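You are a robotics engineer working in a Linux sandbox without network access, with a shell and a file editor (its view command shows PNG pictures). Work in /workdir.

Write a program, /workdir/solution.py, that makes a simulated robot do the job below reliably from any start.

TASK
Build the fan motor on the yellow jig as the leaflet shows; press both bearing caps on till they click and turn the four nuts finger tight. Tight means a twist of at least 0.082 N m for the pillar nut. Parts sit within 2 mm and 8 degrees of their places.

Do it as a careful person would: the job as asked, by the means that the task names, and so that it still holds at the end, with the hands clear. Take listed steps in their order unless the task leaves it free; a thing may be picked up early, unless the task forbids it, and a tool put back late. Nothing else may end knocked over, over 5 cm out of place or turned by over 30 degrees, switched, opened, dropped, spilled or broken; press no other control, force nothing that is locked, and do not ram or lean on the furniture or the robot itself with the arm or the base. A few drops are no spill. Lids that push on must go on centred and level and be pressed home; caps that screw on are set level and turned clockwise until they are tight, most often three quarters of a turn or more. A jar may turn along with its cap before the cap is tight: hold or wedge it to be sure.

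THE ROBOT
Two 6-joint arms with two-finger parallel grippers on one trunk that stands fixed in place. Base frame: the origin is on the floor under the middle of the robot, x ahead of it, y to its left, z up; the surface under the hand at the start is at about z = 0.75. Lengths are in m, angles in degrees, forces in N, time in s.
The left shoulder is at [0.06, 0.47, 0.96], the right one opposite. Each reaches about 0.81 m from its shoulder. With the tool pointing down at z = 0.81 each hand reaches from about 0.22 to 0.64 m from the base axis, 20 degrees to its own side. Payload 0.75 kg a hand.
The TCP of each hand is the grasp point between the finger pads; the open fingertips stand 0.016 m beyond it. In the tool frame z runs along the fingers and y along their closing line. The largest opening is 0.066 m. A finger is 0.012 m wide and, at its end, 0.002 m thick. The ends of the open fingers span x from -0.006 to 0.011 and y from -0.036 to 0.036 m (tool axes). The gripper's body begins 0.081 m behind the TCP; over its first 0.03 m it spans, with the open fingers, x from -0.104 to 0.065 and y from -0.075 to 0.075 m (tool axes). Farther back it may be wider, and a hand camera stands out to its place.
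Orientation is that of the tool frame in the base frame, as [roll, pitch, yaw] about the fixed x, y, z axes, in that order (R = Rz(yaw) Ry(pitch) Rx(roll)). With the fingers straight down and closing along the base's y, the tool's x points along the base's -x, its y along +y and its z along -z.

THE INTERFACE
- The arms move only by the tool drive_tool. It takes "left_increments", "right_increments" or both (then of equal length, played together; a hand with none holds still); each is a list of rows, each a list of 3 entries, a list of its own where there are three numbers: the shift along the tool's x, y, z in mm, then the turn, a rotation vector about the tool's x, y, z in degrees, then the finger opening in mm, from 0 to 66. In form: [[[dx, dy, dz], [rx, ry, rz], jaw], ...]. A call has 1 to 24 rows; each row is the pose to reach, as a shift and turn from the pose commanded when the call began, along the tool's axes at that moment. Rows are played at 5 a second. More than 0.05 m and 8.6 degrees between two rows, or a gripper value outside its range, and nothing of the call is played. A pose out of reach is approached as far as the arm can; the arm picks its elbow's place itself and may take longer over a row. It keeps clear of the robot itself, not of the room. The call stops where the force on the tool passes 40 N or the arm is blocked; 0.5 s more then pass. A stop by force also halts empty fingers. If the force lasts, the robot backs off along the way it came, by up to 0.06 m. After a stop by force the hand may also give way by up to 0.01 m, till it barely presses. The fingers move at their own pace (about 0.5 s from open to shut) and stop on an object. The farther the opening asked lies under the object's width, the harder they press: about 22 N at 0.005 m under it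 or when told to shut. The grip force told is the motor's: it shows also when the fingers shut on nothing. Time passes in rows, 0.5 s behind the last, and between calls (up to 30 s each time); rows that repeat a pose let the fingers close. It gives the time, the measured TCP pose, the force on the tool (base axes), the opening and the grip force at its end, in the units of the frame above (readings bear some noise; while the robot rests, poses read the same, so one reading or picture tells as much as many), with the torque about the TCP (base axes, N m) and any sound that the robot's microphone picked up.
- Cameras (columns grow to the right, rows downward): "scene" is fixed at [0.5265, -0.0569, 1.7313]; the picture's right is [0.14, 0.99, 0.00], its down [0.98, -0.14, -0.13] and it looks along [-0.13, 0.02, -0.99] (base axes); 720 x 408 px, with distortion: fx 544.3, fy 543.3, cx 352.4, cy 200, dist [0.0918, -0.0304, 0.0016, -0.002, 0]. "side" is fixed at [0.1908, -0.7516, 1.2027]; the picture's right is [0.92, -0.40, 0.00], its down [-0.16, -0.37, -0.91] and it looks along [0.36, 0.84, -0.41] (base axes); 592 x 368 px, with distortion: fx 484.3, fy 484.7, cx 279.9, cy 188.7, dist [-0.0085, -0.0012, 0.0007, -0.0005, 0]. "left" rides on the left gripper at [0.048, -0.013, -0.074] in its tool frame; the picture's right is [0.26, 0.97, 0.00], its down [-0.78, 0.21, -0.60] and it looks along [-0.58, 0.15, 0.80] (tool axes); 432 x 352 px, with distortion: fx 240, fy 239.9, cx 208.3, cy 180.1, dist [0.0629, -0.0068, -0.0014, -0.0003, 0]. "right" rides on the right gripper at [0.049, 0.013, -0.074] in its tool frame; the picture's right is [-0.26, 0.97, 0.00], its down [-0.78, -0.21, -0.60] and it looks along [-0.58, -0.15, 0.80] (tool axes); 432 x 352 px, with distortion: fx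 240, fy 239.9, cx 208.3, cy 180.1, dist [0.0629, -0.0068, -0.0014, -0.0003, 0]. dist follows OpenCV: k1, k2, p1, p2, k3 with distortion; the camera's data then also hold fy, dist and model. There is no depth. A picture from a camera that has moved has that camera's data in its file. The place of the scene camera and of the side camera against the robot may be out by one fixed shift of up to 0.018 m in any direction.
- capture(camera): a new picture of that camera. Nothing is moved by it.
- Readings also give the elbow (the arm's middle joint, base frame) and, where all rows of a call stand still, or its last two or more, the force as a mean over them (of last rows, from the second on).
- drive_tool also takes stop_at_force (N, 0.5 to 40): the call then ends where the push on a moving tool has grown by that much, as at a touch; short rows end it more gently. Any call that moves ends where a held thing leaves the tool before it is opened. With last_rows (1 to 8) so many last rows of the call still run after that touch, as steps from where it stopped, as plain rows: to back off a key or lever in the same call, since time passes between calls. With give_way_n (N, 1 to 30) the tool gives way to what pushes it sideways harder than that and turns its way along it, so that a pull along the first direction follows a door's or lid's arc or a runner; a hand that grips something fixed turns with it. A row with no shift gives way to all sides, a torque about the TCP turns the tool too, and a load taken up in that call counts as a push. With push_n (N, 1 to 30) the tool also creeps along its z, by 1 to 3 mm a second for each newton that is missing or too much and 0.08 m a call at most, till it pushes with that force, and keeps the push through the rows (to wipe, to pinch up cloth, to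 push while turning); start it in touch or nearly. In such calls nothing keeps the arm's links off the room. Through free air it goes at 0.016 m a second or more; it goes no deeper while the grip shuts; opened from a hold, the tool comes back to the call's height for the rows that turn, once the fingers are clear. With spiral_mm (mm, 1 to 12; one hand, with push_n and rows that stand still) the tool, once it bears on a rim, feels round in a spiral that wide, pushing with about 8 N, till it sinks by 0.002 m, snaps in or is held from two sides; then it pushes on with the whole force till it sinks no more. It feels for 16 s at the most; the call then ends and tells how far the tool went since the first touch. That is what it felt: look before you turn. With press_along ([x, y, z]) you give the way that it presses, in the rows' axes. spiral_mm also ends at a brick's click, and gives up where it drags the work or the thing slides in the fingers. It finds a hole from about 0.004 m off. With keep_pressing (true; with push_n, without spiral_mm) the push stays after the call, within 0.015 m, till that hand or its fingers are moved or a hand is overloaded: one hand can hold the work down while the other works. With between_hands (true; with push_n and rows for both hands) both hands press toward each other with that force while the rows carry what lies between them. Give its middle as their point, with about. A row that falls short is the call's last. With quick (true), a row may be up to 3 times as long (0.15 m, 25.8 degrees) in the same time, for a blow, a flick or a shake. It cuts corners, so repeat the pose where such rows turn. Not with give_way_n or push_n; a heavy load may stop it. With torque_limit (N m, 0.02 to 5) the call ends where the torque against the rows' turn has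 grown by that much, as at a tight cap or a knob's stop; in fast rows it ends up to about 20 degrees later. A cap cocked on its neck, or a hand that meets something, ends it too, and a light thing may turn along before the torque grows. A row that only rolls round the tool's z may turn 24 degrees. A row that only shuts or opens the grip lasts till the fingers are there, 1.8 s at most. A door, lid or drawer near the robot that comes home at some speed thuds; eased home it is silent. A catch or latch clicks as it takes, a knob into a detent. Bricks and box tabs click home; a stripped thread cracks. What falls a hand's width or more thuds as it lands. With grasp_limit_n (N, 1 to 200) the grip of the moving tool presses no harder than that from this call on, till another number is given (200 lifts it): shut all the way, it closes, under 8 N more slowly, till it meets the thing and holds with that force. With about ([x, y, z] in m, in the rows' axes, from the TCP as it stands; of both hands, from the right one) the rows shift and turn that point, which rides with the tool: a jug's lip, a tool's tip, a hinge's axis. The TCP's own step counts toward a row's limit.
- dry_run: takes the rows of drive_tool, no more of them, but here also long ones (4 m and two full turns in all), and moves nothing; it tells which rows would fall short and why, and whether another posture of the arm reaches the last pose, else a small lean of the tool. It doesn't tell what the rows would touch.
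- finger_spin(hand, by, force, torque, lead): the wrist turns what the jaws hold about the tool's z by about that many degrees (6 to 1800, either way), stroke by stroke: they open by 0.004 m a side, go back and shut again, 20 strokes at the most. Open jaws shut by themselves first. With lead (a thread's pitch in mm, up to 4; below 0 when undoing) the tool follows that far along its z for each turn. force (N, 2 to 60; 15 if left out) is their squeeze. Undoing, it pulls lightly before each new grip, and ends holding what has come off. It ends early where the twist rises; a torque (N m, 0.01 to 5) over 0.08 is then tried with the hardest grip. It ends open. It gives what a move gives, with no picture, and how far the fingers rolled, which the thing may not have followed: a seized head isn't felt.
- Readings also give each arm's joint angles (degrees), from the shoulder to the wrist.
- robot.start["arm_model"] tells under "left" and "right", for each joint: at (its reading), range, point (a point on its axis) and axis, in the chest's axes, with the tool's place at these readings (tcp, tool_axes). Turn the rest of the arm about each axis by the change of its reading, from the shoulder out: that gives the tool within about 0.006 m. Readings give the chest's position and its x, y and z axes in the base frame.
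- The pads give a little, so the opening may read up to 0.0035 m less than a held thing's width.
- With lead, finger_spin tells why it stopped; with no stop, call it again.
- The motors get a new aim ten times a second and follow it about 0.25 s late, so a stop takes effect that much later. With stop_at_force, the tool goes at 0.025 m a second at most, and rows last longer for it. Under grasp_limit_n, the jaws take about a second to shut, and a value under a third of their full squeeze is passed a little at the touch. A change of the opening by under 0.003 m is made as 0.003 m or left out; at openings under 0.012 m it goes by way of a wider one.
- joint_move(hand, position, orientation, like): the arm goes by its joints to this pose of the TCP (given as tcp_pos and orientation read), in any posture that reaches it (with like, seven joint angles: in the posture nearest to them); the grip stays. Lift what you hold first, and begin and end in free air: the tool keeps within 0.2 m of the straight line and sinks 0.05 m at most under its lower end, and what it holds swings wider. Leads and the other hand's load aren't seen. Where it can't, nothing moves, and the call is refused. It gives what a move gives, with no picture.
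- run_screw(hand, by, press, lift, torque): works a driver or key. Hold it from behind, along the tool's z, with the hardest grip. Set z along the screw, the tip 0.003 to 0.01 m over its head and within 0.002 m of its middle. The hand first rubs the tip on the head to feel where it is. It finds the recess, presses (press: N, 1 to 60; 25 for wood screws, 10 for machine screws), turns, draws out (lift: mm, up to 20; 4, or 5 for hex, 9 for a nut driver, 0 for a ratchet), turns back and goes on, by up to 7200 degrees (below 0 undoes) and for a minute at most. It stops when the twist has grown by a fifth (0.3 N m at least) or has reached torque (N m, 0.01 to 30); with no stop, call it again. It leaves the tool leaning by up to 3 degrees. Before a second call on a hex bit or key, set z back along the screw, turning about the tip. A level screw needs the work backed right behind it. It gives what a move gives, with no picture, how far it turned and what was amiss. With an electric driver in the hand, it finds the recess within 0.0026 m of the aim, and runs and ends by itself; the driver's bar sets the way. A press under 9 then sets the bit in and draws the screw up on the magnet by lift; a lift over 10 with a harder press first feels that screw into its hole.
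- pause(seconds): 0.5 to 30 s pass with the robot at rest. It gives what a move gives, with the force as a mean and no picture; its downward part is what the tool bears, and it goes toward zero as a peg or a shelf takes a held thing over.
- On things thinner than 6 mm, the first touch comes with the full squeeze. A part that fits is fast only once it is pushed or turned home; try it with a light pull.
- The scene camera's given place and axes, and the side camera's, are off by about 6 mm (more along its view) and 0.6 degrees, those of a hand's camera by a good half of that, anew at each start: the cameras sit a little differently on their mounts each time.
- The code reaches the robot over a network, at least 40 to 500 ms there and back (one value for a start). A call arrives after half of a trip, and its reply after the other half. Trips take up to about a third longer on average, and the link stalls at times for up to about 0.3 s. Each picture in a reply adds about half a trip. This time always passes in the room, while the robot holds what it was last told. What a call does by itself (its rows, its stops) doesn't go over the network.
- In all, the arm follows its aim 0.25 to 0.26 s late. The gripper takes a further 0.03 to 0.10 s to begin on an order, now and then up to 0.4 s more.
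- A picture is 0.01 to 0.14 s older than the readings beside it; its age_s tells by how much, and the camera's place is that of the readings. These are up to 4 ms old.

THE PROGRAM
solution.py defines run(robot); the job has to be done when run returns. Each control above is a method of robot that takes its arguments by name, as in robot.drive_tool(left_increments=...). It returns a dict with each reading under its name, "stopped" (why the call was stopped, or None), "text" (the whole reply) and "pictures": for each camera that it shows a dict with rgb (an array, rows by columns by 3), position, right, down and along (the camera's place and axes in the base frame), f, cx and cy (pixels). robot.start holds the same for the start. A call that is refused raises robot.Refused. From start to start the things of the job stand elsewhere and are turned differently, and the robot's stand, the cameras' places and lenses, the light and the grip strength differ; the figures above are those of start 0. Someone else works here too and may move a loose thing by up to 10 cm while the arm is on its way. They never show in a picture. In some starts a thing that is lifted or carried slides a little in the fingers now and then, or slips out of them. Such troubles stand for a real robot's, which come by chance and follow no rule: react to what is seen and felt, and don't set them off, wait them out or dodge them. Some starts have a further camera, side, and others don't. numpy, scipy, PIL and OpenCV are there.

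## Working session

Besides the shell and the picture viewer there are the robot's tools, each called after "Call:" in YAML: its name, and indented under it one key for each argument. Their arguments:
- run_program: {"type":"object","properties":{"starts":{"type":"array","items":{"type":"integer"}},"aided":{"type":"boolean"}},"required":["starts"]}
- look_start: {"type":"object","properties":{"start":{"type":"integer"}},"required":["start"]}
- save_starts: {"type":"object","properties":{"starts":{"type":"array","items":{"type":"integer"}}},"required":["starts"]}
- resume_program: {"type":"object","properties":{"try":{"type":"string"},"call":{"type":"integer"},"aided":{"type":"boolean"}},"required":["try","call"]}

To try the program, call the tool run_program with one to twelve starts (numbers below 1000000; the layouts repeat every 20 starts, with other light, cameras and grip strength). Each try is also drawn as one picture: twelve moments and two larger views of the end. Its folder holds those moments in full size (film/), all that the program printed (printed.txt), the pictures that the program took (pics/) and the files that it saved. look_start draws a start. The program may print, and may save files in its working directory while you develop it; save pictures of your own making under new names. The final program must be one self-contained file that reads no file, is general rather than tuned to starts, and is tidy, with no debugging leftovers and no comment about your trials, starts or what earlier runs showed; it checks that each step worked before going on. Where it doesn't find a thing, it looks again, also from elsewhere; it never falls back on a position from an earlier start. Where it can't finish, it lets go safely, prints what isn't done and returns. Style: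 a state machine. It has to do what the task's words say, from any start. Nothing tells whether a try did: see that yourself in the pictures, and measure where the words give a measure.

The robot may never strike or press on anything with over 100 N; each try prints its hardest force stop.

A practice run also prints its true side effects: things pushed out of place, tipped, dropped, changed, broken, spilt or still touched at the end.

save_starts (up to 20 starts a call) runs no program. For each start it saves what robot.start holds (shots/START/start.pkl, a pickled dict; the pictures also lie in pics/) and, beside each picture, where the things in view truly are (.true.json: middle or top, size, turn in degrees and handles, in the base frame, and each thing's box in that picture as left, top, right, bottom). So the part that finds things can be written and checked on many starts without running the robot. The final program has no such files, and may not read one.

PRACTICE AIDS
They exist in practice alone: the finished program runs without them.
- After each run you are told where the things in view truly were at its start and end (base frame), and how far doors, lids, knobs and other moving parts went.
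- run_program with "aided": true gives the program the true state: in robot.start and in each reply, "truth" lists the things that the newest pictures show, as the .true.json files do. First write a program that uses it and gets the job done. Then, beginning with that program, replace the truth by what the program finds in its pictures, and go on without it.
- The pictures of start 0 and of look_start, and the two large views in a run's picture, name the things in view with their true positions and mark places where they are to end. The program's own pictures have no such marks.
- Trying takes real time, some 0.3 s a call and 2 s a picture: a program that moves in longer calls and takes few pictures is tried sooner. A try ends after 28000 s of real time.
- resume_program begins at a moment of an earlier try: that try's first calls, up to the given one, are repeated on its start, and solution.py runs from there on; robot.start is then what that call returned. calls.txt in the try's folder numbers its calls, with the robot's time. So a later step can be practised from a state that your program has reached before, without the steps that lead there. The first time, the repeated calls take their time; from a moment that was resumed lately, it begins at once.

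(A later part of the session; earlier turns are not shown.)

```bash
cd /workdir; cat src/g_job.py
```

```text
# ---- The job ----

MOST_STRAIN = 3.15
# Where the hands look for a lost part: how far to their own side, with what heading and tilt, and how far ahead.
SEARCH_PLACES = ((.46, 15, 25, 0), (.4, 20, 5, -60), (.3, 15, 5, -170), (.59, 50, 12, 0), (.25, 30, 15, 0),
                 (.75, 0, 10, 0), (.45, 35, 20, 50), (.85, 0, 5, -170))
THREAD_PITCH, THREAD_START, FINGER_TIGHT, SPANNER = .8, 91.7, .082, 10.9


class State(Enum):
    SURVEY = auto()
    CHOOSE = auto()
    FIND = auto()
    PICK = auto()
    HAND_OVER = auto()
    FIT = auto()
    CHECK = auto()
    PRESS = auto()
    THREAD = auto()
    RUN_DOWN = auto()
    TIGHTEN = auto()
    NEXT = auto()
    RECOVER = auto()
    FINISH = auto()


class Plan(NamedTuple):
    """How an arm moves a part: the tool's tilt, its headings where it takes and gives the part, and its opening.
    With a spot, the part is only set down there for the other arm."""
    score: float
    arm: Arm
    part: Body
    tilt: float
    take: float
    give: float
    jaw: float
    spot: np.ndarray = None


class Stroke(NamedTuple):
    """How an arm turns a nut: the tool's tilt, the degrees of a stroke and the heading where it begins."""
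    arm: Arm
    tilt: float
    span: float
    first: float


def require(condition, otherwise, kind=Trouble):
    if not condition:
        raise kind(otherwise)


class Hands:
    """The two arms at the bench: seeing, and moving clear of the things and of each other."""

    def __init__(self, robot):
        self.robot, self.bench = robot, None
        self.arms = [Arm(robot, 'left'), Arm(robot, 'right')]

    def other(self, arm):
        return self.arms[arm is self.arms[0]]

    def see(self, arms, *loose):
        """Take pictures with these hands, and fit the hands and some loosened bodies to them."""
        views = [arm.look() for arm in arms]
        tools = {arm: Frame(*arm.pose()) for arm in self.arms} | {view.arm: view.tool for view in views}
        things, jig = self.bench.things, self.bench.jig
        for arm, tool in tools.items():
            if arm.load:
                arm.load.parent = tool
        for view in views:
            view.screens += fingers(tools[self.other(view.arm)], self.other(view.arm).gap)
            self.register(view, [b for b in self.bench.built() + self.bench.loose() if b not in loose or b is jig])
        for body in loose:
            search([(view, [b for b in things if body in b.chain()]) for view in views], body, things, tries=100)
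        fit([(view, things) for view in views], [view.tool for view in views] + list(loose), spans=(3, 2, 1.5))
        for view in views:
            view.arm.learn(view)
        for body in loose:
            body.fix()
        self.bench.notice_gaps(views)
        return views

    def register(self, view, landmarks):
        """Find a view's place among some landmarks; if it fits badly where it should be, also farther off."""
        trials = []
        for spread in (1, 4):
            search([(view, landmarks)], view.arm.expect(view, spread).tool, self.bench.things, tries=60 * spread)
            share = fit([(view, landmarks)], [view.tool], self.bench.things, spans=(3, 2))[0].agreement()[0]
            trials.append((share - .02 * spread, view.tool.R, view.tool.p, view.tool.prior))
            if share > .6:
                break
        _, view.tool.R, view.tool.p, view.tool.prior = max(trials, key=lambda trial: trial[0])

    def room(self, arm, pose, hand):
        """How far a hand at a pose is from the things and from the mat."""
        R, p = pose
        over_mat = (hand @ R[2]).min() + p[2] - self.bench.jig.p[2]
        return min(clearance(R, p, hand, self.bench.obstacles(), 15), over_mat - 4)

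    def route(self, arm, R, p, jaw):
        """Joint readings up, across and down to a pose, as three lists."""
        A, b = arm.pose(arm.goal)
        hands = [hand_skin(arm.gap, arm.load)] + ([] if arm.load else [hand_skin(jaw)])
        for z in max(b[2], p[2]) + np.arange(0, 200, 10):
            start, end = np.r_[b[:2], z], np.r_[p[:2], z]
            q0, q1 = arm.joints(A, start), arm.joints(R, end)
            way = np.linspace(q0, q1, arm.rows_between(q0, q1, 12, 5) + 1)
            if all(self.room(arm, arm.pose(q), hand) > 11 for q in way for hand in hands):
                break
        return (arm.line(A, start, 14) if z > b[2] + 1 else [], arm.swing(q0, q1),
                arm.line(R, p, 18, (R, end)) if z > p[2] + 1 else [])

    def travel(self, arm, R, p, jaw=None, alone=False):
        """Go to a pose over the things; the other hand gives way first if it has to."""
        jaw = arm.jaw if jaw is None else jaw
        up, across, down = self.route(arm, R, p, jaw)
        if not alone:
            self.make_room(arm, [arm.pose(q) for q in up + across + down])
        arm.follow(up + across + down, [arm.jaw] * len(up) + [jaw] * len(across + down))

    def make_room(self, arm, poses):
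        other = self.other(arm)
        there = other.pose()
        if not other.load and min(apart(pose, there) for pose in poses) < 14:
            self.withdraw(other)

    def withdraw(self, arm):
        """Draw a hand back to its own side."""
        z = self.bench.jig.p[2]
        self.travel(arm, attitude(30 * arm.side, 25), np.array([400, -250 * arm.side, z + 180]), OPEN, alone=True)

    def back_off(self, arm):
        """Rise from a part that has been let go, to where the camera sees it."""
        R, p = arm.pose(arm.goal)
        for _ in range(2):
            with suppress(Slip):
                arm.go(R, p + 20 * UP, pace=7)
                return self.travel(arm, R, p + 25 * UP - 70 * R[:, 2], OPEN)

    def watch(self, arm, parts, worker):
        """Bring a hand's camera to where it sees these parts while the other hand works."""
        pose = lookout(arm, parts, worker, self.bench.obstacles())
        if pose is None:
            self.withdraw(arm)
        elif np.linalg.norm(pose[1] - arm.pose()[1]) > 12 or np.linalg.norm(to_rv(pose[0] @ arm.pose()[0].T)) > 4:
            self.travel(arm, *pose, OPEN)

    def lift(self, arm, height):
        """Raise what a hand has gripped; far out, where the shoulder is too weak for it, by the other joints."""
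        R, p = arm.pose(arm.goal)
        if arm.strain(arm.goal) < MOST_STRAIN:
            arm.go(R, p + height * UP, pace=8)
            if arm.q[1] < arm.goal[1] + 1.5:
                return
            arm.halt()
        inward, hand = bearing(arm.shoulder - p), hand_skin(arm.gap, arm.load)
        paths = [self.hauling(arm, inward + turn) for turn in (0, -20, 20)]
        path = max(paths, key=lambda path: min(min(self.room(arm, arm.pose(q), hand) for q in path[4:]), 8))
        self.make_room(arm, [arm.pose(q) for q in path])
        arm.follow(path)

    @staticmethod
    def hauling(arm, direction):
        """Joint readings up and then along a direction, with the shoulder still and the hand yawing instead."""
        (R, p), yaw, path = arm.pose(arm.goal), 0, []
        for shift in [7.5 * UP] * 4 + [Rz(direction) @ [7.5, 0, 0]] * 16:
            p = p + shift
            while arm.joints(Rz(yaw) @ R, p)[1] < arm.goal[1] and abs(yaw) < 70:
                yaw -= .25 * arm.side
            path.append(arm.joints(Rz(yaw) @ R, p))
            path[-1][1] = arm.goal[1]
        return path

    def let_go(self, arm, jaw):
        """Open a hand on what it has set down."""
        arm.load.parent = Frame(*arm.pose())
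        arm.load.move_to(None)
        heavy, arm.load, arm.weight = arm.weight > 1, None, 0.
        if heavy:
            arm.follow([arm.goal])
        arm.grip(min(jaw, OPEN), grasp_limit_n=200)


class Job(Hands):
    """The state machine that builds the motor. Each state's method returns the next state."""

    def __init__(self, robot):
        super().__init__(robot)
        self.state, self.failed, self.lost, self.plan, self.unseen = State.SURVEY, None, False, None, []
        self.done = self.troubles = self.clicks = 0
        self.jolted = False
        self.attitude, self.stroke, self.idle = np.eye(3), None, 0.

    def run(self):
        while self.state:
            self.state = self.advance()

    def advance(self):
        try:
            return getattr(self, self.state.name.lower())()
        except (Trouble, self.robot.Refused) as trouble:
            print(f'{self.state.name.lower()}, step {self.done + 1}: {trouble}')
            self.troubles += 4 if self.state is State.FIND else 1
            if self.state is State.FINISH:
                return None
            if self.state is not State.RECOVER:
                self.failed, self.lost = self.state, isinstance(trouble, Lost)
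            return State.RECOVER if self.troubles < 8 else State.FINISH

    @property
    def step(self):
        return STEPS[self.done]

    def axis(self, guide, height):
        """The point, at a height over the mat, on the line along which a guide takes the step's part."""
        R, p = self.guide(guide).world()
        p = p + R @ [*self.step.at, 0]
        return p + R[:, 2] * (self.bench.jig.p[2] + height - p[2]) / R[2, 2]

    def guide(self, name):
        return max((b for b in self.bench.built() if b.name == name), key=lambda b: b.world()[1][2])

    def seat(self, height):
        return self.axis(self.step.stages[-1][0], height)

    def carrying(self, point, yaw=None):
        """The tool's pose that holds the part at a point, as upright as the arm's reach allows.
        A small part may lean a little, and farther where the hand would have no room at its seat."""
        plan, small = self.plan, not KINDS[self.step.name].weight
        R = upright(plan.part, plan.give, bearing(self.bench.jig.R[:, 0]) if yaw is None else yaw)
        back = to_rv(attitude(plan.give, plan.tilt) @ R.T)
        for _ in range(8):
            if ease(plan.arm.joints(R, point - R @ plan.part.p)) > -.4 and not (small and self.cramped(R)):
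                break
            R = rv(back / 8) @ R
        if not small or np.linalg.norm(to_rv(R @ self.attitude.T)) > 3 or self.cramped(self.attitude):
            self.attitude = R
        return self.attitude, point - self.attitude @ plan.part.p

    def cramped(self, R):
        """Whether the hand, at this attitude, has less room at the part's seat than it was planned to have."""
        plan, hand, seat = self.plan, hand_skin(self.plan.arm.gap), self.seat(self.step.low + 3)
        room, planned = (clearance(A, seat - A @ plan.part.p, hand, self.bench.built(), 1.5)
                         for A in (R, attitude(plan.give, plan.tilt)))
        return plan.spot is None and room < planned - .7

    def held_at(self, point=np.zeros(3)):
        """Where a point of the held part is, by the arm's readings."""
        R, p = self.plan.arm.pose()
        return R @ (self.plan.part.R @ point + self.plan.part.p) + p

    def held_height(self):
        return self.held_at()[2] - self.bench.jig.p[2]

    def holds(self, arm):
        return -4.5 < arm.gap - self.step.width < 2

    def look_round(self, across, heading, tilt, ahead=0):
        """Bring each hand's camera over its own side of the mat."""
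        mat = self.bench.mat
        reach = np.abs(mat.R[1, :2]) @ self.bench.mat_half
        for arm in self.arms:
            point = mat.p + [ahead, -arm.side * across * reach, 0]
            self.travel(arm, *vantage(arm, point, heading * arm.side, tilt), OPEN)

    def survey(self):
        """Find the jig, the mat and the parts."""
        for arm in self.arms:
            arm.halt()
        guesses = []
        for camera in self.robot.start['pictures']:
            if not guesses:
                pic = self.robot.capture(camera=camera)['pictures'][camera]
                guesses = guess_jig(View(pic, Frame(camera_axes(pic), np.array(pic['position']) * 1000)))
        require(guesses, 'no camera shows the jig')
        self.bench = bench = Bench(guesses[0])
        views, jigs = zip(*[self.sight_jig(arm) for arm in self.arms])
        bench.anchor(views, jigs)
        for view in views:
            view.arm.learn(view)
        views = list(views) + self.see(self.arms)
        bench.outline(views)
        bench.discover(views, [name for name in bench.missing() if KINDS[name].radius > 10])
        bench.adjust(views)
        self.look_round(.59, 50, 12)
        views += self.see(self.arms)
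        bench.adjust(views)
        bench.forget(views, .55)
        bench.complete(views)
        bench.adjust(views)
        bench.outline(views)
        for view in views[-2:]:
            view.arm.learn(view)
        return State.CHOOSE

    def sight_jig(self, arm):
        """A hand's first view of the jig, and the jig as it shows there. The hand ends over its own side of the mat."""
        centre = self.bench.jig.p
        for aside, heading in ((30, 30), (0, 45), (70, 15)):
            self.travel(arm, *vantage(arm, centre + [25, -arm.side * aside, 0], heading * arm.side, 25), OPEN)
            view = arm.look()
            for p in guess_jig(view):
                jig = try_out(view, 'jig', p, [], 13, lean=3.5)
                if credit([view], jig, []) > .65:
                    self.travel(arm, *vantage(arm, centre + [25, -arm.side * 140, 0], 15 * arm.side, 25), OPEN)
                    return view, jig
        raise Trouble(f'the {arm.name} hand does not see the jig')

    def find(self):
        """Look for the missing parts from one place after another."""
        bench = self.bench
        for place in SEARCH_PLACES:
            self.look_round(*place)
            views, known = self.see(self.arms), list(bench.things)
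            bench.complete(views, astray=True)
            for part in [b for b in bench.things if b not in known]:
                self.confirm(part, views)
            if not bench.missing():
                break
        self.unseen = bench.missing()
        require(bench.loose(self.step.name), f'no {self.step.name} is to be seen')
        return State.CHOOSE

    def confirm(self, part, views):
        """Look at a part that has turned up from another side, and find it anew in all the views."""
        seer = max(views, key=lambda view: resemblance([view], part, self.bench.things)[2])
        arm = min(self.arms, key=lambda arm: np.linalg.norm(part.p - arm.shoulder))
        self.watch(arm, [part], [seer.tool.world()])
        self.bench.drop(part)
        self.bench.discover(views + self.see([arm]), [part.name], astray=True)

    def weigh_up(self, arm, part, spot=None):
        """The best way for an arm to take a part to its seat, or to a spot on the table."""
        step, bench, plans = self.step, self.bench, []
        bodies = bench.obstacles(part)
        for tilt in step.tilts:
            taking = -np.inf
            for play in (12, 6):
                if taking < .2:
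                    score, heading = best_heading(arm, step, part.p, bearing(part.R[:, 0]), tilt, [step.width + play],
                                                  bodies, (0, 25, 50))
< truncated lines 343-436 >
... in ((1, 3.5), (4, 12)):
            require(self.holds(arm), f'the {part.name} has left the fingers', Slip)
            part.R, part.p = R, p
            part.loosen((shift, .35 * shift, shift), (turn / 2, turn, turn / 2))
            share = resemblance(self.see(arms, part, *loose), part, self.bench.things)[0]
            trials.append((share - .015 * shift, part.R, part.p))
            if share > .42:
                break
            loose = ()
        share, part.R, part.p = max(trials, key=lambda trial: trial[0])
        require(share > .22, f'the {part.name} is not seen in the fingers')

    def set_down(self, spot):
        """Stand the held part on a spot and let go of it."""
        arm, part = self.plan.arm, self.plan.part
        self.travel(arm, *self.carrying(spot + 12 * UP, 0))
        self.track([arm])
        arm.go(*self.carrying(spot - 3 * UP, 0), pace=3)
        self.let_go(arm, self.step.width + 12)
        part.R = Rz(bearing(part.R[:, 0]))
        self.back_off(arm)
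        self.see([arm], part.loosen((2, 2, 1.5), (.01, .01, 3)))

    def hand_over(self):
        """Leave the part where the other arm reaches it."""
        self.set_down(self.plan.spot)
        return State.CHOOSE

    def enter(self, guide, entry, tolerance):
        """Centre the held part over a guide and start it on."""
        arm, part, step = self.plan.arm, self.plan.part, self.step
        nose = min(part.shape.slabs[:, 5].min(), 0) * UP
        low = max(entry - 7, step.low)
        on = max(entry - 3, step.rest + 2.5, low + 3.5)
        for _ in range(3):
            for _ in range(3):
                arm.settle(*self.carrying(self.axis(guide, entry + 4)), tolerance, 1.5, part.R @ nose + part.p)
                self.track(self.arms, *self.loosened(guide))
                if np.hypot(*(self.held_at(nose) - self.axis(guide, entry))[:2]) < tolerance + .2:
                    break
            if self.held_height() < entry + 8.5:
                arm.sink(max(self.held_height() - low, 1))
                if self.held_height() > on:
                    self.wiggle(self.axis(guide, low))
                if self.held_height() <= on:
                    return
            self.jolted = True
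            arm.go(*self.carrying(self.axis(guide, entry + 10)), pace=5)
        raise Trouble(f'the {step.name} does not go on')

    def loosened(self, guide):
        """The guide, freed for a fit as far as it has play, and the jig if the hand may have pushed it."""
        body, jig = self.guide(guide), [self.bench.shaken()] if self.jolted else []
        if guide == 'armature':
            return jig + [body.loosen((.3, .3, .3), (.7, .7, .01))]
        return jig + [body.loosen((.4, .4, .2), .01)] if guide == 'bush' else jig

    def wiggle(self, point, width=2.2):
        """Feel round a point with the held part."""
        R, p = self.carrying(point)
        arm = self.plan.arm
        arm.follow([arm.joints(R, p + Rz(a) @ [r * width, 0, 0]) for r in (.45, .7, 1) for a in np.arange(7) * 360 / 7]
                   + [arm.joints(R, p)])

    def lower(self):
        """Run the held part down its guide; where it catches, ease off and feel round."""
        arm, step = self.plan.arm, self.step
        if step.low < step.stages[-1][1] - 7:
            arm.go(*self.carrying(self.seat(step.low)), pace=6)
        for width in (2.5, 3.5, 4.5):
            if self.held_height() < step.low + 5.5:
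                return
            self.wiggle(self.seat(self.held_height() - 2), width)
            arm.go(*self.carrying(self.seat(step.low)), pace=4)

    def fit(self):
        """Bring the held part over its seat and lower it all the way."""
        arm, step = self.plan.arm, self.step
        guide, entry, _ = step.stages[0]
        self.post_watcher()
        self.travel(arm, *self.carrying(self.axis(guide, max(entry, ROD_TOP) + 17)))
        self.track(self.arms, *self.loosened(guide))
        self.clicks = arm.clicks
        for stage in step.stages:
            self.enter(*stage)
        if step.name == 'nut':
            return State.THREAD
        self.lower()
        self.let_go(arm, step.width + (8 if KINDS[step.name].weight else 5))
        self.back_off(arm)
        return State.CHECK

    def check(self):
        """See that the part sits in its place. After a trouble, the pictures have to show it more clearly."""
        step, part, bench = self.step, self.plan.part, self.bench
        if step.name == 'nut':
            self.sight_nut(part.p[2] if part.parent else THREAD_START)
            return State.RUN_DOWN
        seat, square = self.seat(step.rest), KINDS[step.name].period == 90
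        for spread, least in ((1.2, .4), (2.5, .5)):
            part.R, part.p, part.parent = bench.jig.R.copy(), seat.copy(), None
            part.loosen(*spread * np.array([[1, 1, 3.3], [2, 2, 1.7]] if square else [[1, 1, 1.7], [2, 2, .01]]))
            edges, colour, _ = resemblance(self.see(self.arms, part), part, bench.things)
            off = part.p - seat
            if edges + min(colour, .1) > least + .08 * bool(self.troubles) and off[2] > -4:
                break
        else:
            raise Lost(f'the {step.name} is not seen in its place')
        require(np.hypot(*off[:2]) < 2.5 and off[2] < 2.5 and slant(part.R) < 8, f'the {step.name} is not seated')
        if step.name != 'armature':
            part.R = Rz(bearing(part.R[:, 0]))
        part.move_to(bench.jig)
        return State.PRESS if step.name == 'cap' else State.NEXT

    def press(self):
        """Press the cap with the fingertips, harder and harder, till it clicks."""
        arm, cap = self.plan.arm, self.plan.part
        R = attitude(self.plan.give, self.plan.tilt)
        p = cap.world()[1] + cap.shape.slabs[0, 6] * UP - R @ [10.9, 0, TIP]
        self.travel(arm, R, p + 15 * UP, 18)
        self.see(self.arms, cap.loosen((.5, .5, .5), .01))
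        p = cap.world()[1] + cap.shape.slabs[0, 6] * UP - R @ [10.9, 0, TIP]
        arm.settle(R, p + 4 * UP, .8, 1.5)
        arm.sink(4)
        aim, give = arm.aim, -np.degrees(arm.forward(arm.q)[2][2]) / 1000 / PRESS_STIFFNESS
        for force in (6, 11, 16, 21, 26, 31):
            arm.drive([aim + give * (force - 2.5), aim + give * force])
            if (arm.clicks > self.clicks and force > 10) or arm.force[2] > 32:
                break
        arm.drive([aim + give * force / 2, aim])
        self.back_off(arm)
        require(arm.clicks > self.clicks, 'the cap has not clicked')
        self.see(self.arms, cap.loosen((.5, .5, 1), .01))
        return State.NEXT

    def thread(self):
        """Give the nut a first turn while pressing it onto its rod, so that the thread holds it, and let go."""
        arm, step = self.plan.arm, self.step
        (R, p), centre = arm.pose(arm.goal), self.seat(step.low)
        turn = first_turn(arm, step, centre, self.plan.tilt, self.plan.give, self.bench.obstacles())
        arm.follow([arm.joints(Rz(-a) @ R, centre + Rz(-a) @ (p - centre) - min(a / 2, 4) * UP)
                    for a in np.linspace(0, turn, int(turn / 3) + 2)[1:]])
        self.let_go(arm, step.width + 8)
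        self.plan.part.move_to(self.bench.jig)
        return State.RUN_DOWN

    def nut_pose(self, heading):
        """The tool's pose with the fingertips on the nut."""
        height = max(self.plan.part.p[2] - THREAD_PITCH / 2, self.step.rest)
        return grasp_pose(self.step, self.seat(height), heading, self.stroke.tilt)

    def arc(self):
        """Joint readings along a clockwise stroke round the nut."""
        arm, _, span, first = self.stroke
        return [arm.joints(*self.nut_pose(h)) for h in np.linspace(first, first - span, int(span / 7) + 2)]

    def straddle(self):
        """Bring the open fingers round the nut, to where a stroke begins."""
        arm, pose = self.stroke.arm, self.nut_pose(self.stroke.first)
        if np.linalg.norm(arm.miss(*pose)) > 2:
            arm.settle(*pose, 1.2, 1.6)

    def rehearse(self):
        """Go through a stroke step by step with open fingers, so that the arm learns its errors and its friction there.
        Returns the twist that the arm reads with nothing to turn."""
        arm, arc, twists = self.stroke.arm, self.arc(), []
        for path in (arc[1:], arc[-2::-1]):
            for q in path:
                arm.follow([q])
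                arm.retrim()
                twists.append(arm.torque[2])
            arm.jump(arm.goal)
            self.see([arm])
        return np.median(twists[:len(arc) - 1])

    def unwind(self, arc):
        """Open the fingers and go back to the start of a stroke."""
        arm = self.stroke.arm
        reached = np.linalg.norm(arc - arm.goal, axis=1).argmin()
        arm.follow([arm.goal] * 2 + arc[reached::-1], self.step.width + 8)

    def spin(self, jaw, skip=0):
        """One stroke with the fingers barely shut, like a spanner's, so that they don't drag the jig about.
        They stay open over the first degrees that are to be skipped."""
        arm, arc, wide = self.stroke.arm, self.arc(), self.step.width + 8
        k = min(round(skip / self.stroke.span * (len(arc) - 1)), len(arc) - 1)
        lead = arc[1:k + 1] + [arc[k]] * (2 if k else 0)
        turn, back = [arc[k] if k else arm.goal] * 2 + arc[k + 1:], [arc[-1]] * 2 + arc[-2::-1]
        try:
            arm.follow(lead + turn + back, [wide] * len(lead) + [jaw] * len(turn) + [wide] * len(back))
        except Slip:
            self.unwind(arc)

    def wrench(self):
        """One slow stroke at full squeeze. It ends where the nut takes the twist and forces the fingers apart."""
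        arm, arc, tight = self.stroke.arm, self.arc(), False
        with suppress(Slip):
            arm.grip(0)
            for q in arc[1:]:
                if self.holds(arm) and not tight:
                    arm.follow([q])
                    tight = arm.torque[2] - self.idle > 1.5 * FINGER_TIGHT and arm.gap > self.step.width - .5
        self.unwind(arc)
        return tight

    def sight_nut(self, height):
        """See where the jig is now and how far down its rod the nut is, which should be at about this height."""
        arm, nut, bench = self.plan.arm, self.plan.part, self.bench
        arm.jump(arm.goal)
        bench.drop(nut)
        view, = self.see([arm], bench.shaken())
        found = try_out(view, 'nut', self.seat(height), bench.things, (.3, .3, 1.5))
        nut.R, nut.p, nut.parent = found.R, found.p, None
        bench.things.append(nut.move_to(bench.jig))
        tip = view.project([self.seat(ROD_TOP - depth) for depth in (1.5, 2.5, 3.5)])
        brass = np.median(view.sample(tints(view), tip)[:, 1]) > 1
        require(brass or resemblance([view], nut, bench.things)[0] > .55, 'the nut is not seen on its rod', Lost)

    def take_up_stroke(self):
        """Choose the arm and the tilt that turn the nut farthest in one stroke, and bring that hand to it."""
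        step, plan = self.step, self.plan
        seat, bodies = self.seat(step.rest), self.bench.obstacles(plan.part)
        strokes = [Stroke(arm, tilt, *widest_stroke(arm, step, seat, tilt, bodies))
                   for arm, tilt in product(self.arms, step.tilts)]
        self.stroke = max(strokes, key=lambda s: s.span + 12 * (s.arm is plan.arm) - s.tilt / 5)
        arm = self.stroke.arm
        require(self.stroke.span >= 35, 'there is no room to turn the nut')
        if arm is not plan.arm:
            self.withdraw(plan.arm)
        self.plan = plan._replace(arm=arm)
        self.make_room(arm, [arm.pose(q) for q in self.arc()])
        R, p = self.nut_pose(self.stroke.first)
        self.travel(arm, R, p + 22 * UP, step.width + 8)
        self.sight_nut(plan.part.p[2])
        self.straddle()

    def run_down(self):
        """Turn the nut down its rod, a turn at a time, till it goes no farther. Where it lags, the fingers shut closer.
        They first shut square to its flats, so as not to turn it back out of the thread."""
        self.take_up_stroke()
        self.idle = self.rehearse()
        nut, jaw = self.plan.part, SPANNER
        self.straddle()
        self.spin(jaw, max(wrap(self.stroke.first - bearing(nut.world()[0][:, 0]) - 15, 60) + 15, 0))
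        while jaw > SPANNER - 4:
            before = nut.p[2]
            self.straddle()
            for _ in range(3 if self.stroke.span > 60 else 6):
                self.spin(jaw)
            self.sight_nut(max(before - THREAD_PITCH, self.step.rest))
            if before - nut.p[2] < .45:
                if nut.p[2] < self.step.rest + 2:
                    return State.TIGHTEN
                jaw -= .8
        raise Trouble('the nut does not run down')

    def tighten(self):
        """Turn the nut at full squeeze till it has twice withstood the twist that is asked for."""
        proofs = 0
        for _ in range(12):
            self.straddle()
            proofs += self.wrench()
            self.sight_nut(self.plan.part.p[2])
            if proofs == 2:
                self.back_off(self.plan.arm)
                return State.NEXT
        raise Trouble('the nut is not tight')

    def next(self):
        print(f'step {self.done + 1} is done: {self.step.name}')
        self.done, self.troubles, self.jolted = self.done + 1, 0, False
        return State.CHOOSE if self.done < len(STEPS) else State.FINISH

    def recover(self):
        """Get clear of the things and take the step up again from where it stands."""
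        if self.failed in (State.SURVEY, State.CHOOSE, State.FIND):
            return State.SURVEY if self.failed is State.SURVEY else State.FIND
        arm, part = self.plan.arm, self.plan.part
        self.jolted |= self.failed is State.FIT
        if arm.load and self.holds(arm) and self.failed is not State.THREAD:
            return State.FIT if self.plan.spot is None else State.HAND_OVER
        if self.failed is State.CHECK and not self.lost:
            self.plan = self.weigh_up(arm, part)
            require(self.plan.score > -.3, f'the {part.name} cannot be taken off again')
            return State.PICK
        if arm.load:
            self.let_go(arm, self.step.width + 5)
        else:
            arm.grip(min(max(arm.gap, self.step.width + 5), OPEN), grasp_limit_n=200)
        if self.failed is not State.CHECK:
            self.back_off(arm)
        if self.failed not in (State.PICK, State.HAND_OVER, State.CHECK):
            return State.CHECK
        if self.lost or self.troubles > 1:
            self.bench.drop(part)
        return State.CHOOSE

    def finish(self):
        """Set down what is held, draw both hands back and tell what isn't done."""
        print('not done:', ', '.join(step.name for step in STEPS[self.done:]) or 'nothing')
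        for arm in self.arms:
            if arm.load:
                self.set_down(self.table_spot())
        for arm in self.arms if self.bench else ():
            self.withdraw(arm)


def run(robot):
    Job(robot).run()
```

```bash
cd /workdir; sed -n 335,440p src/g_job.py
```

```text
        step, bench, plans = self.step, self.bench, []
        bodies = bench.obstacles(part)
        for tilt in step.tilts:
            taking = -np.inf
            for play in (12, 6):
                if taking < .2:
                    score, heading = best_heading(arm, step, part.p, bearing(part.R[:, 0]), tilt, [step.width + play],
                                                  bodies, (0, 25, 50))
                    if score - (12 - play) / 30 > taking:
                        taking, take, jaw = score - (12 - play) / 30, heading, min(step.width + play + 1, OPEN)
            if spot is not None:
                giving, give = best_heading(arm, step, spot, 0, tilt, [step.width + 6], bodies, (0, 25, 50))
            elif step.name == 'nut':
                giving, give = best_start(arm, step, self.seat(step.low), tilt, bodies)
            else:
                giving, give = best_heading(arm, step, self.seat(step.low + 3), bearing(bench.jig.R[:, 0]), tilt,
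                                            [step.width, step.width + 5], bodies, (0, 10, 25, 45, 65))
            plans.append(Plan(min(taking, giving) - .08 * len(plans), arm, part, tilt, take, give, jaw, spot))
            if plans[-1].score > .6:
                break
        return max(plans, key=lambda plan: plan.score)

    def table_spot(self):
        """A free place on the table before the mat, which both arms reach."""
        bench, kind = self.bench, KINDS[self.step.name]
        places = [np.array([x, y]) for x in np.arange(500, 280, -4.) for y in (0, 40, -40, 80, -80)]
        places = [xy for xy in places if bench.off_mat(xy) > 56
                  and all(np.linalg.norm(b.p[:2] - xy) > 80 for b in bench.loose() if b is not self.plan.part)]
        xy = min(places, key=lambda xy: np.linalg.norm(xy - [500, 0]) + abs(xy[1]))
        return np.r_[xy, bench.floor(xy) + FOOT.get(self.step.name, 0)]

    def choose(self):
        """Decide which part to take with which arm; where neither reaches both it and its seat, it is handed over."""
        parts = self.bench.loose(self.step.name)
        if not parts or set(self.bench.missing()) - set(self.unseen):
            return State.FIND
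        pairs = sorted(product(self.arms, parts),
                       key=lambda pair: (pair[0].name != self.step.hand, np.linalg.norm(pair[1].p - pair[0].shoulder)))
        plans = []
        for arm, part in pairs:
            plan = self.weigh_up(arm, part)
            dislike = (.4 + .2 * KINDS[part.name].weight) * (arm.name != self.step.hand)
            plans.append(plan._replace(score=plan.score - dislike))
            if plans[-1].score > .1:
                break
        self.plan = max(plans, key=lambda plan: plan.score)
        if self.plan.score < -.1:
            spot = self.table_spot()
            self.plan = max((self.weigh_up(arm, part, spot) for arm, part in pairs
                             if np.linalg.norm(part.p - spot) > 30), key=lambda plan: plan.score, default=self.plan)
        require(self.plan.score > -.3, f'the {self.step.name} is out of reach')
        return State.PICK

    def post_watcher(self):
        """Put the free hand where it sees the part go on."""
        step, plan = self.step, self.plan
        heights = [entry for _, entry, _ in step.stages[::-1]]
        parts = [Body(plan.part.shape, p=self.seat(z), name=step.name) for z in heights]
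        worker = [grasp_pose(step, self.seat(z), plan.give, plan.tilt) for z in heights + [step.low, 125, 160]]
        worker.append((worker[0][0], worker[0][1] + 25 * UP - 70 * worker[0][0][:, 2]))
        self.watch(self.other(plan.arm), parts, worker)

    def approach(self):
        """Bring the open hand over the part, from another side if it is turned otherwise than it seemed.
        Returns the heading that is square to it."""
        step, period = self.step, KINDS[self.step.name].period
        for _ in range(3):
            plan, part = self.plan, self.plan.part
            R, p = grasp_pose(step, part.p, plan.take, plan.tilt)
            self.travel(plan.arm, R, p + 25 * UP, plan.jaw)
            views = self.see([plan.arm], part.loosen((2, 2, .3), (.01, .01, {0: .01, 60: 20, 90: 5}[period])))
            require(resemblance(views, part, self.bench.things)[0] > .33, f'the {step.name} is not where it was', Lost)
            askew = wrap(bearing(part.R[:, 0]) - plan.take, period) if period else 0
            if abs(askew) < 15:
                return plan.take + askew
            self.plan = self.weigh_up(plan.arm, part, plan.spot)
            require(self.plan.score > -.3, f'the {step.name} is out of reach')
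        raise Trouble(f'it is not clear how the {step.name} is turned')

    def pick(self):
        """Grip the part and lift it."""
        heading = self.approach()
        step, plan = self.step, self.plan
        arm, part, kind = plan.arm, plan.part, KINDS[step.name]
        miss = arm.settle(*grasp_pose(step, part.p, heading, plan.tilt), *((1.2, 1.2) if kind.weight else (.8, .7)))
        require(miss[2] < 3, f'the fingers do not get down to the {step.name}')
        arm.grip(0, grasp_limit_n=2 if step.name == 'felt' else 200)
        require(self.holds(arm), f'the fingers have not shut on the {step.name}')
        if step.name == 'nut':
            part.R = Rz(heading)
        part.move_to(Frame(*arm.pose()))
        part.p[1] = 0
        arm.load, arm.weight, arm.goal = part, kind.weight, arm.q
        self.lift(arm, 50 if step.name == 'armature' else 30)
        self.track([arm])
        return State.FIT if plan.spot is None else State.HAND_OVER

    def track(self, arms, *loose):
        """See how the held part sits in the fingers; if it fits badly where it was, also farther off."""
        arm, part, trials = self.plan.arm, self.plan.part, []
        R, p = part.R, part.p
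        for shift, turn in ((1, 3.5), (4, 12)):
            require(self.holds(arm), f'the {part.name} has left the fingers', Slip)
            part.R, part.p = R, p
            part.loosen((shift, .35 * shift, shift), (turn / 2, turn, turn / 2))
            share = resemblance(self.see(arms, part, *loose), part, self.bench.things)[0]
```

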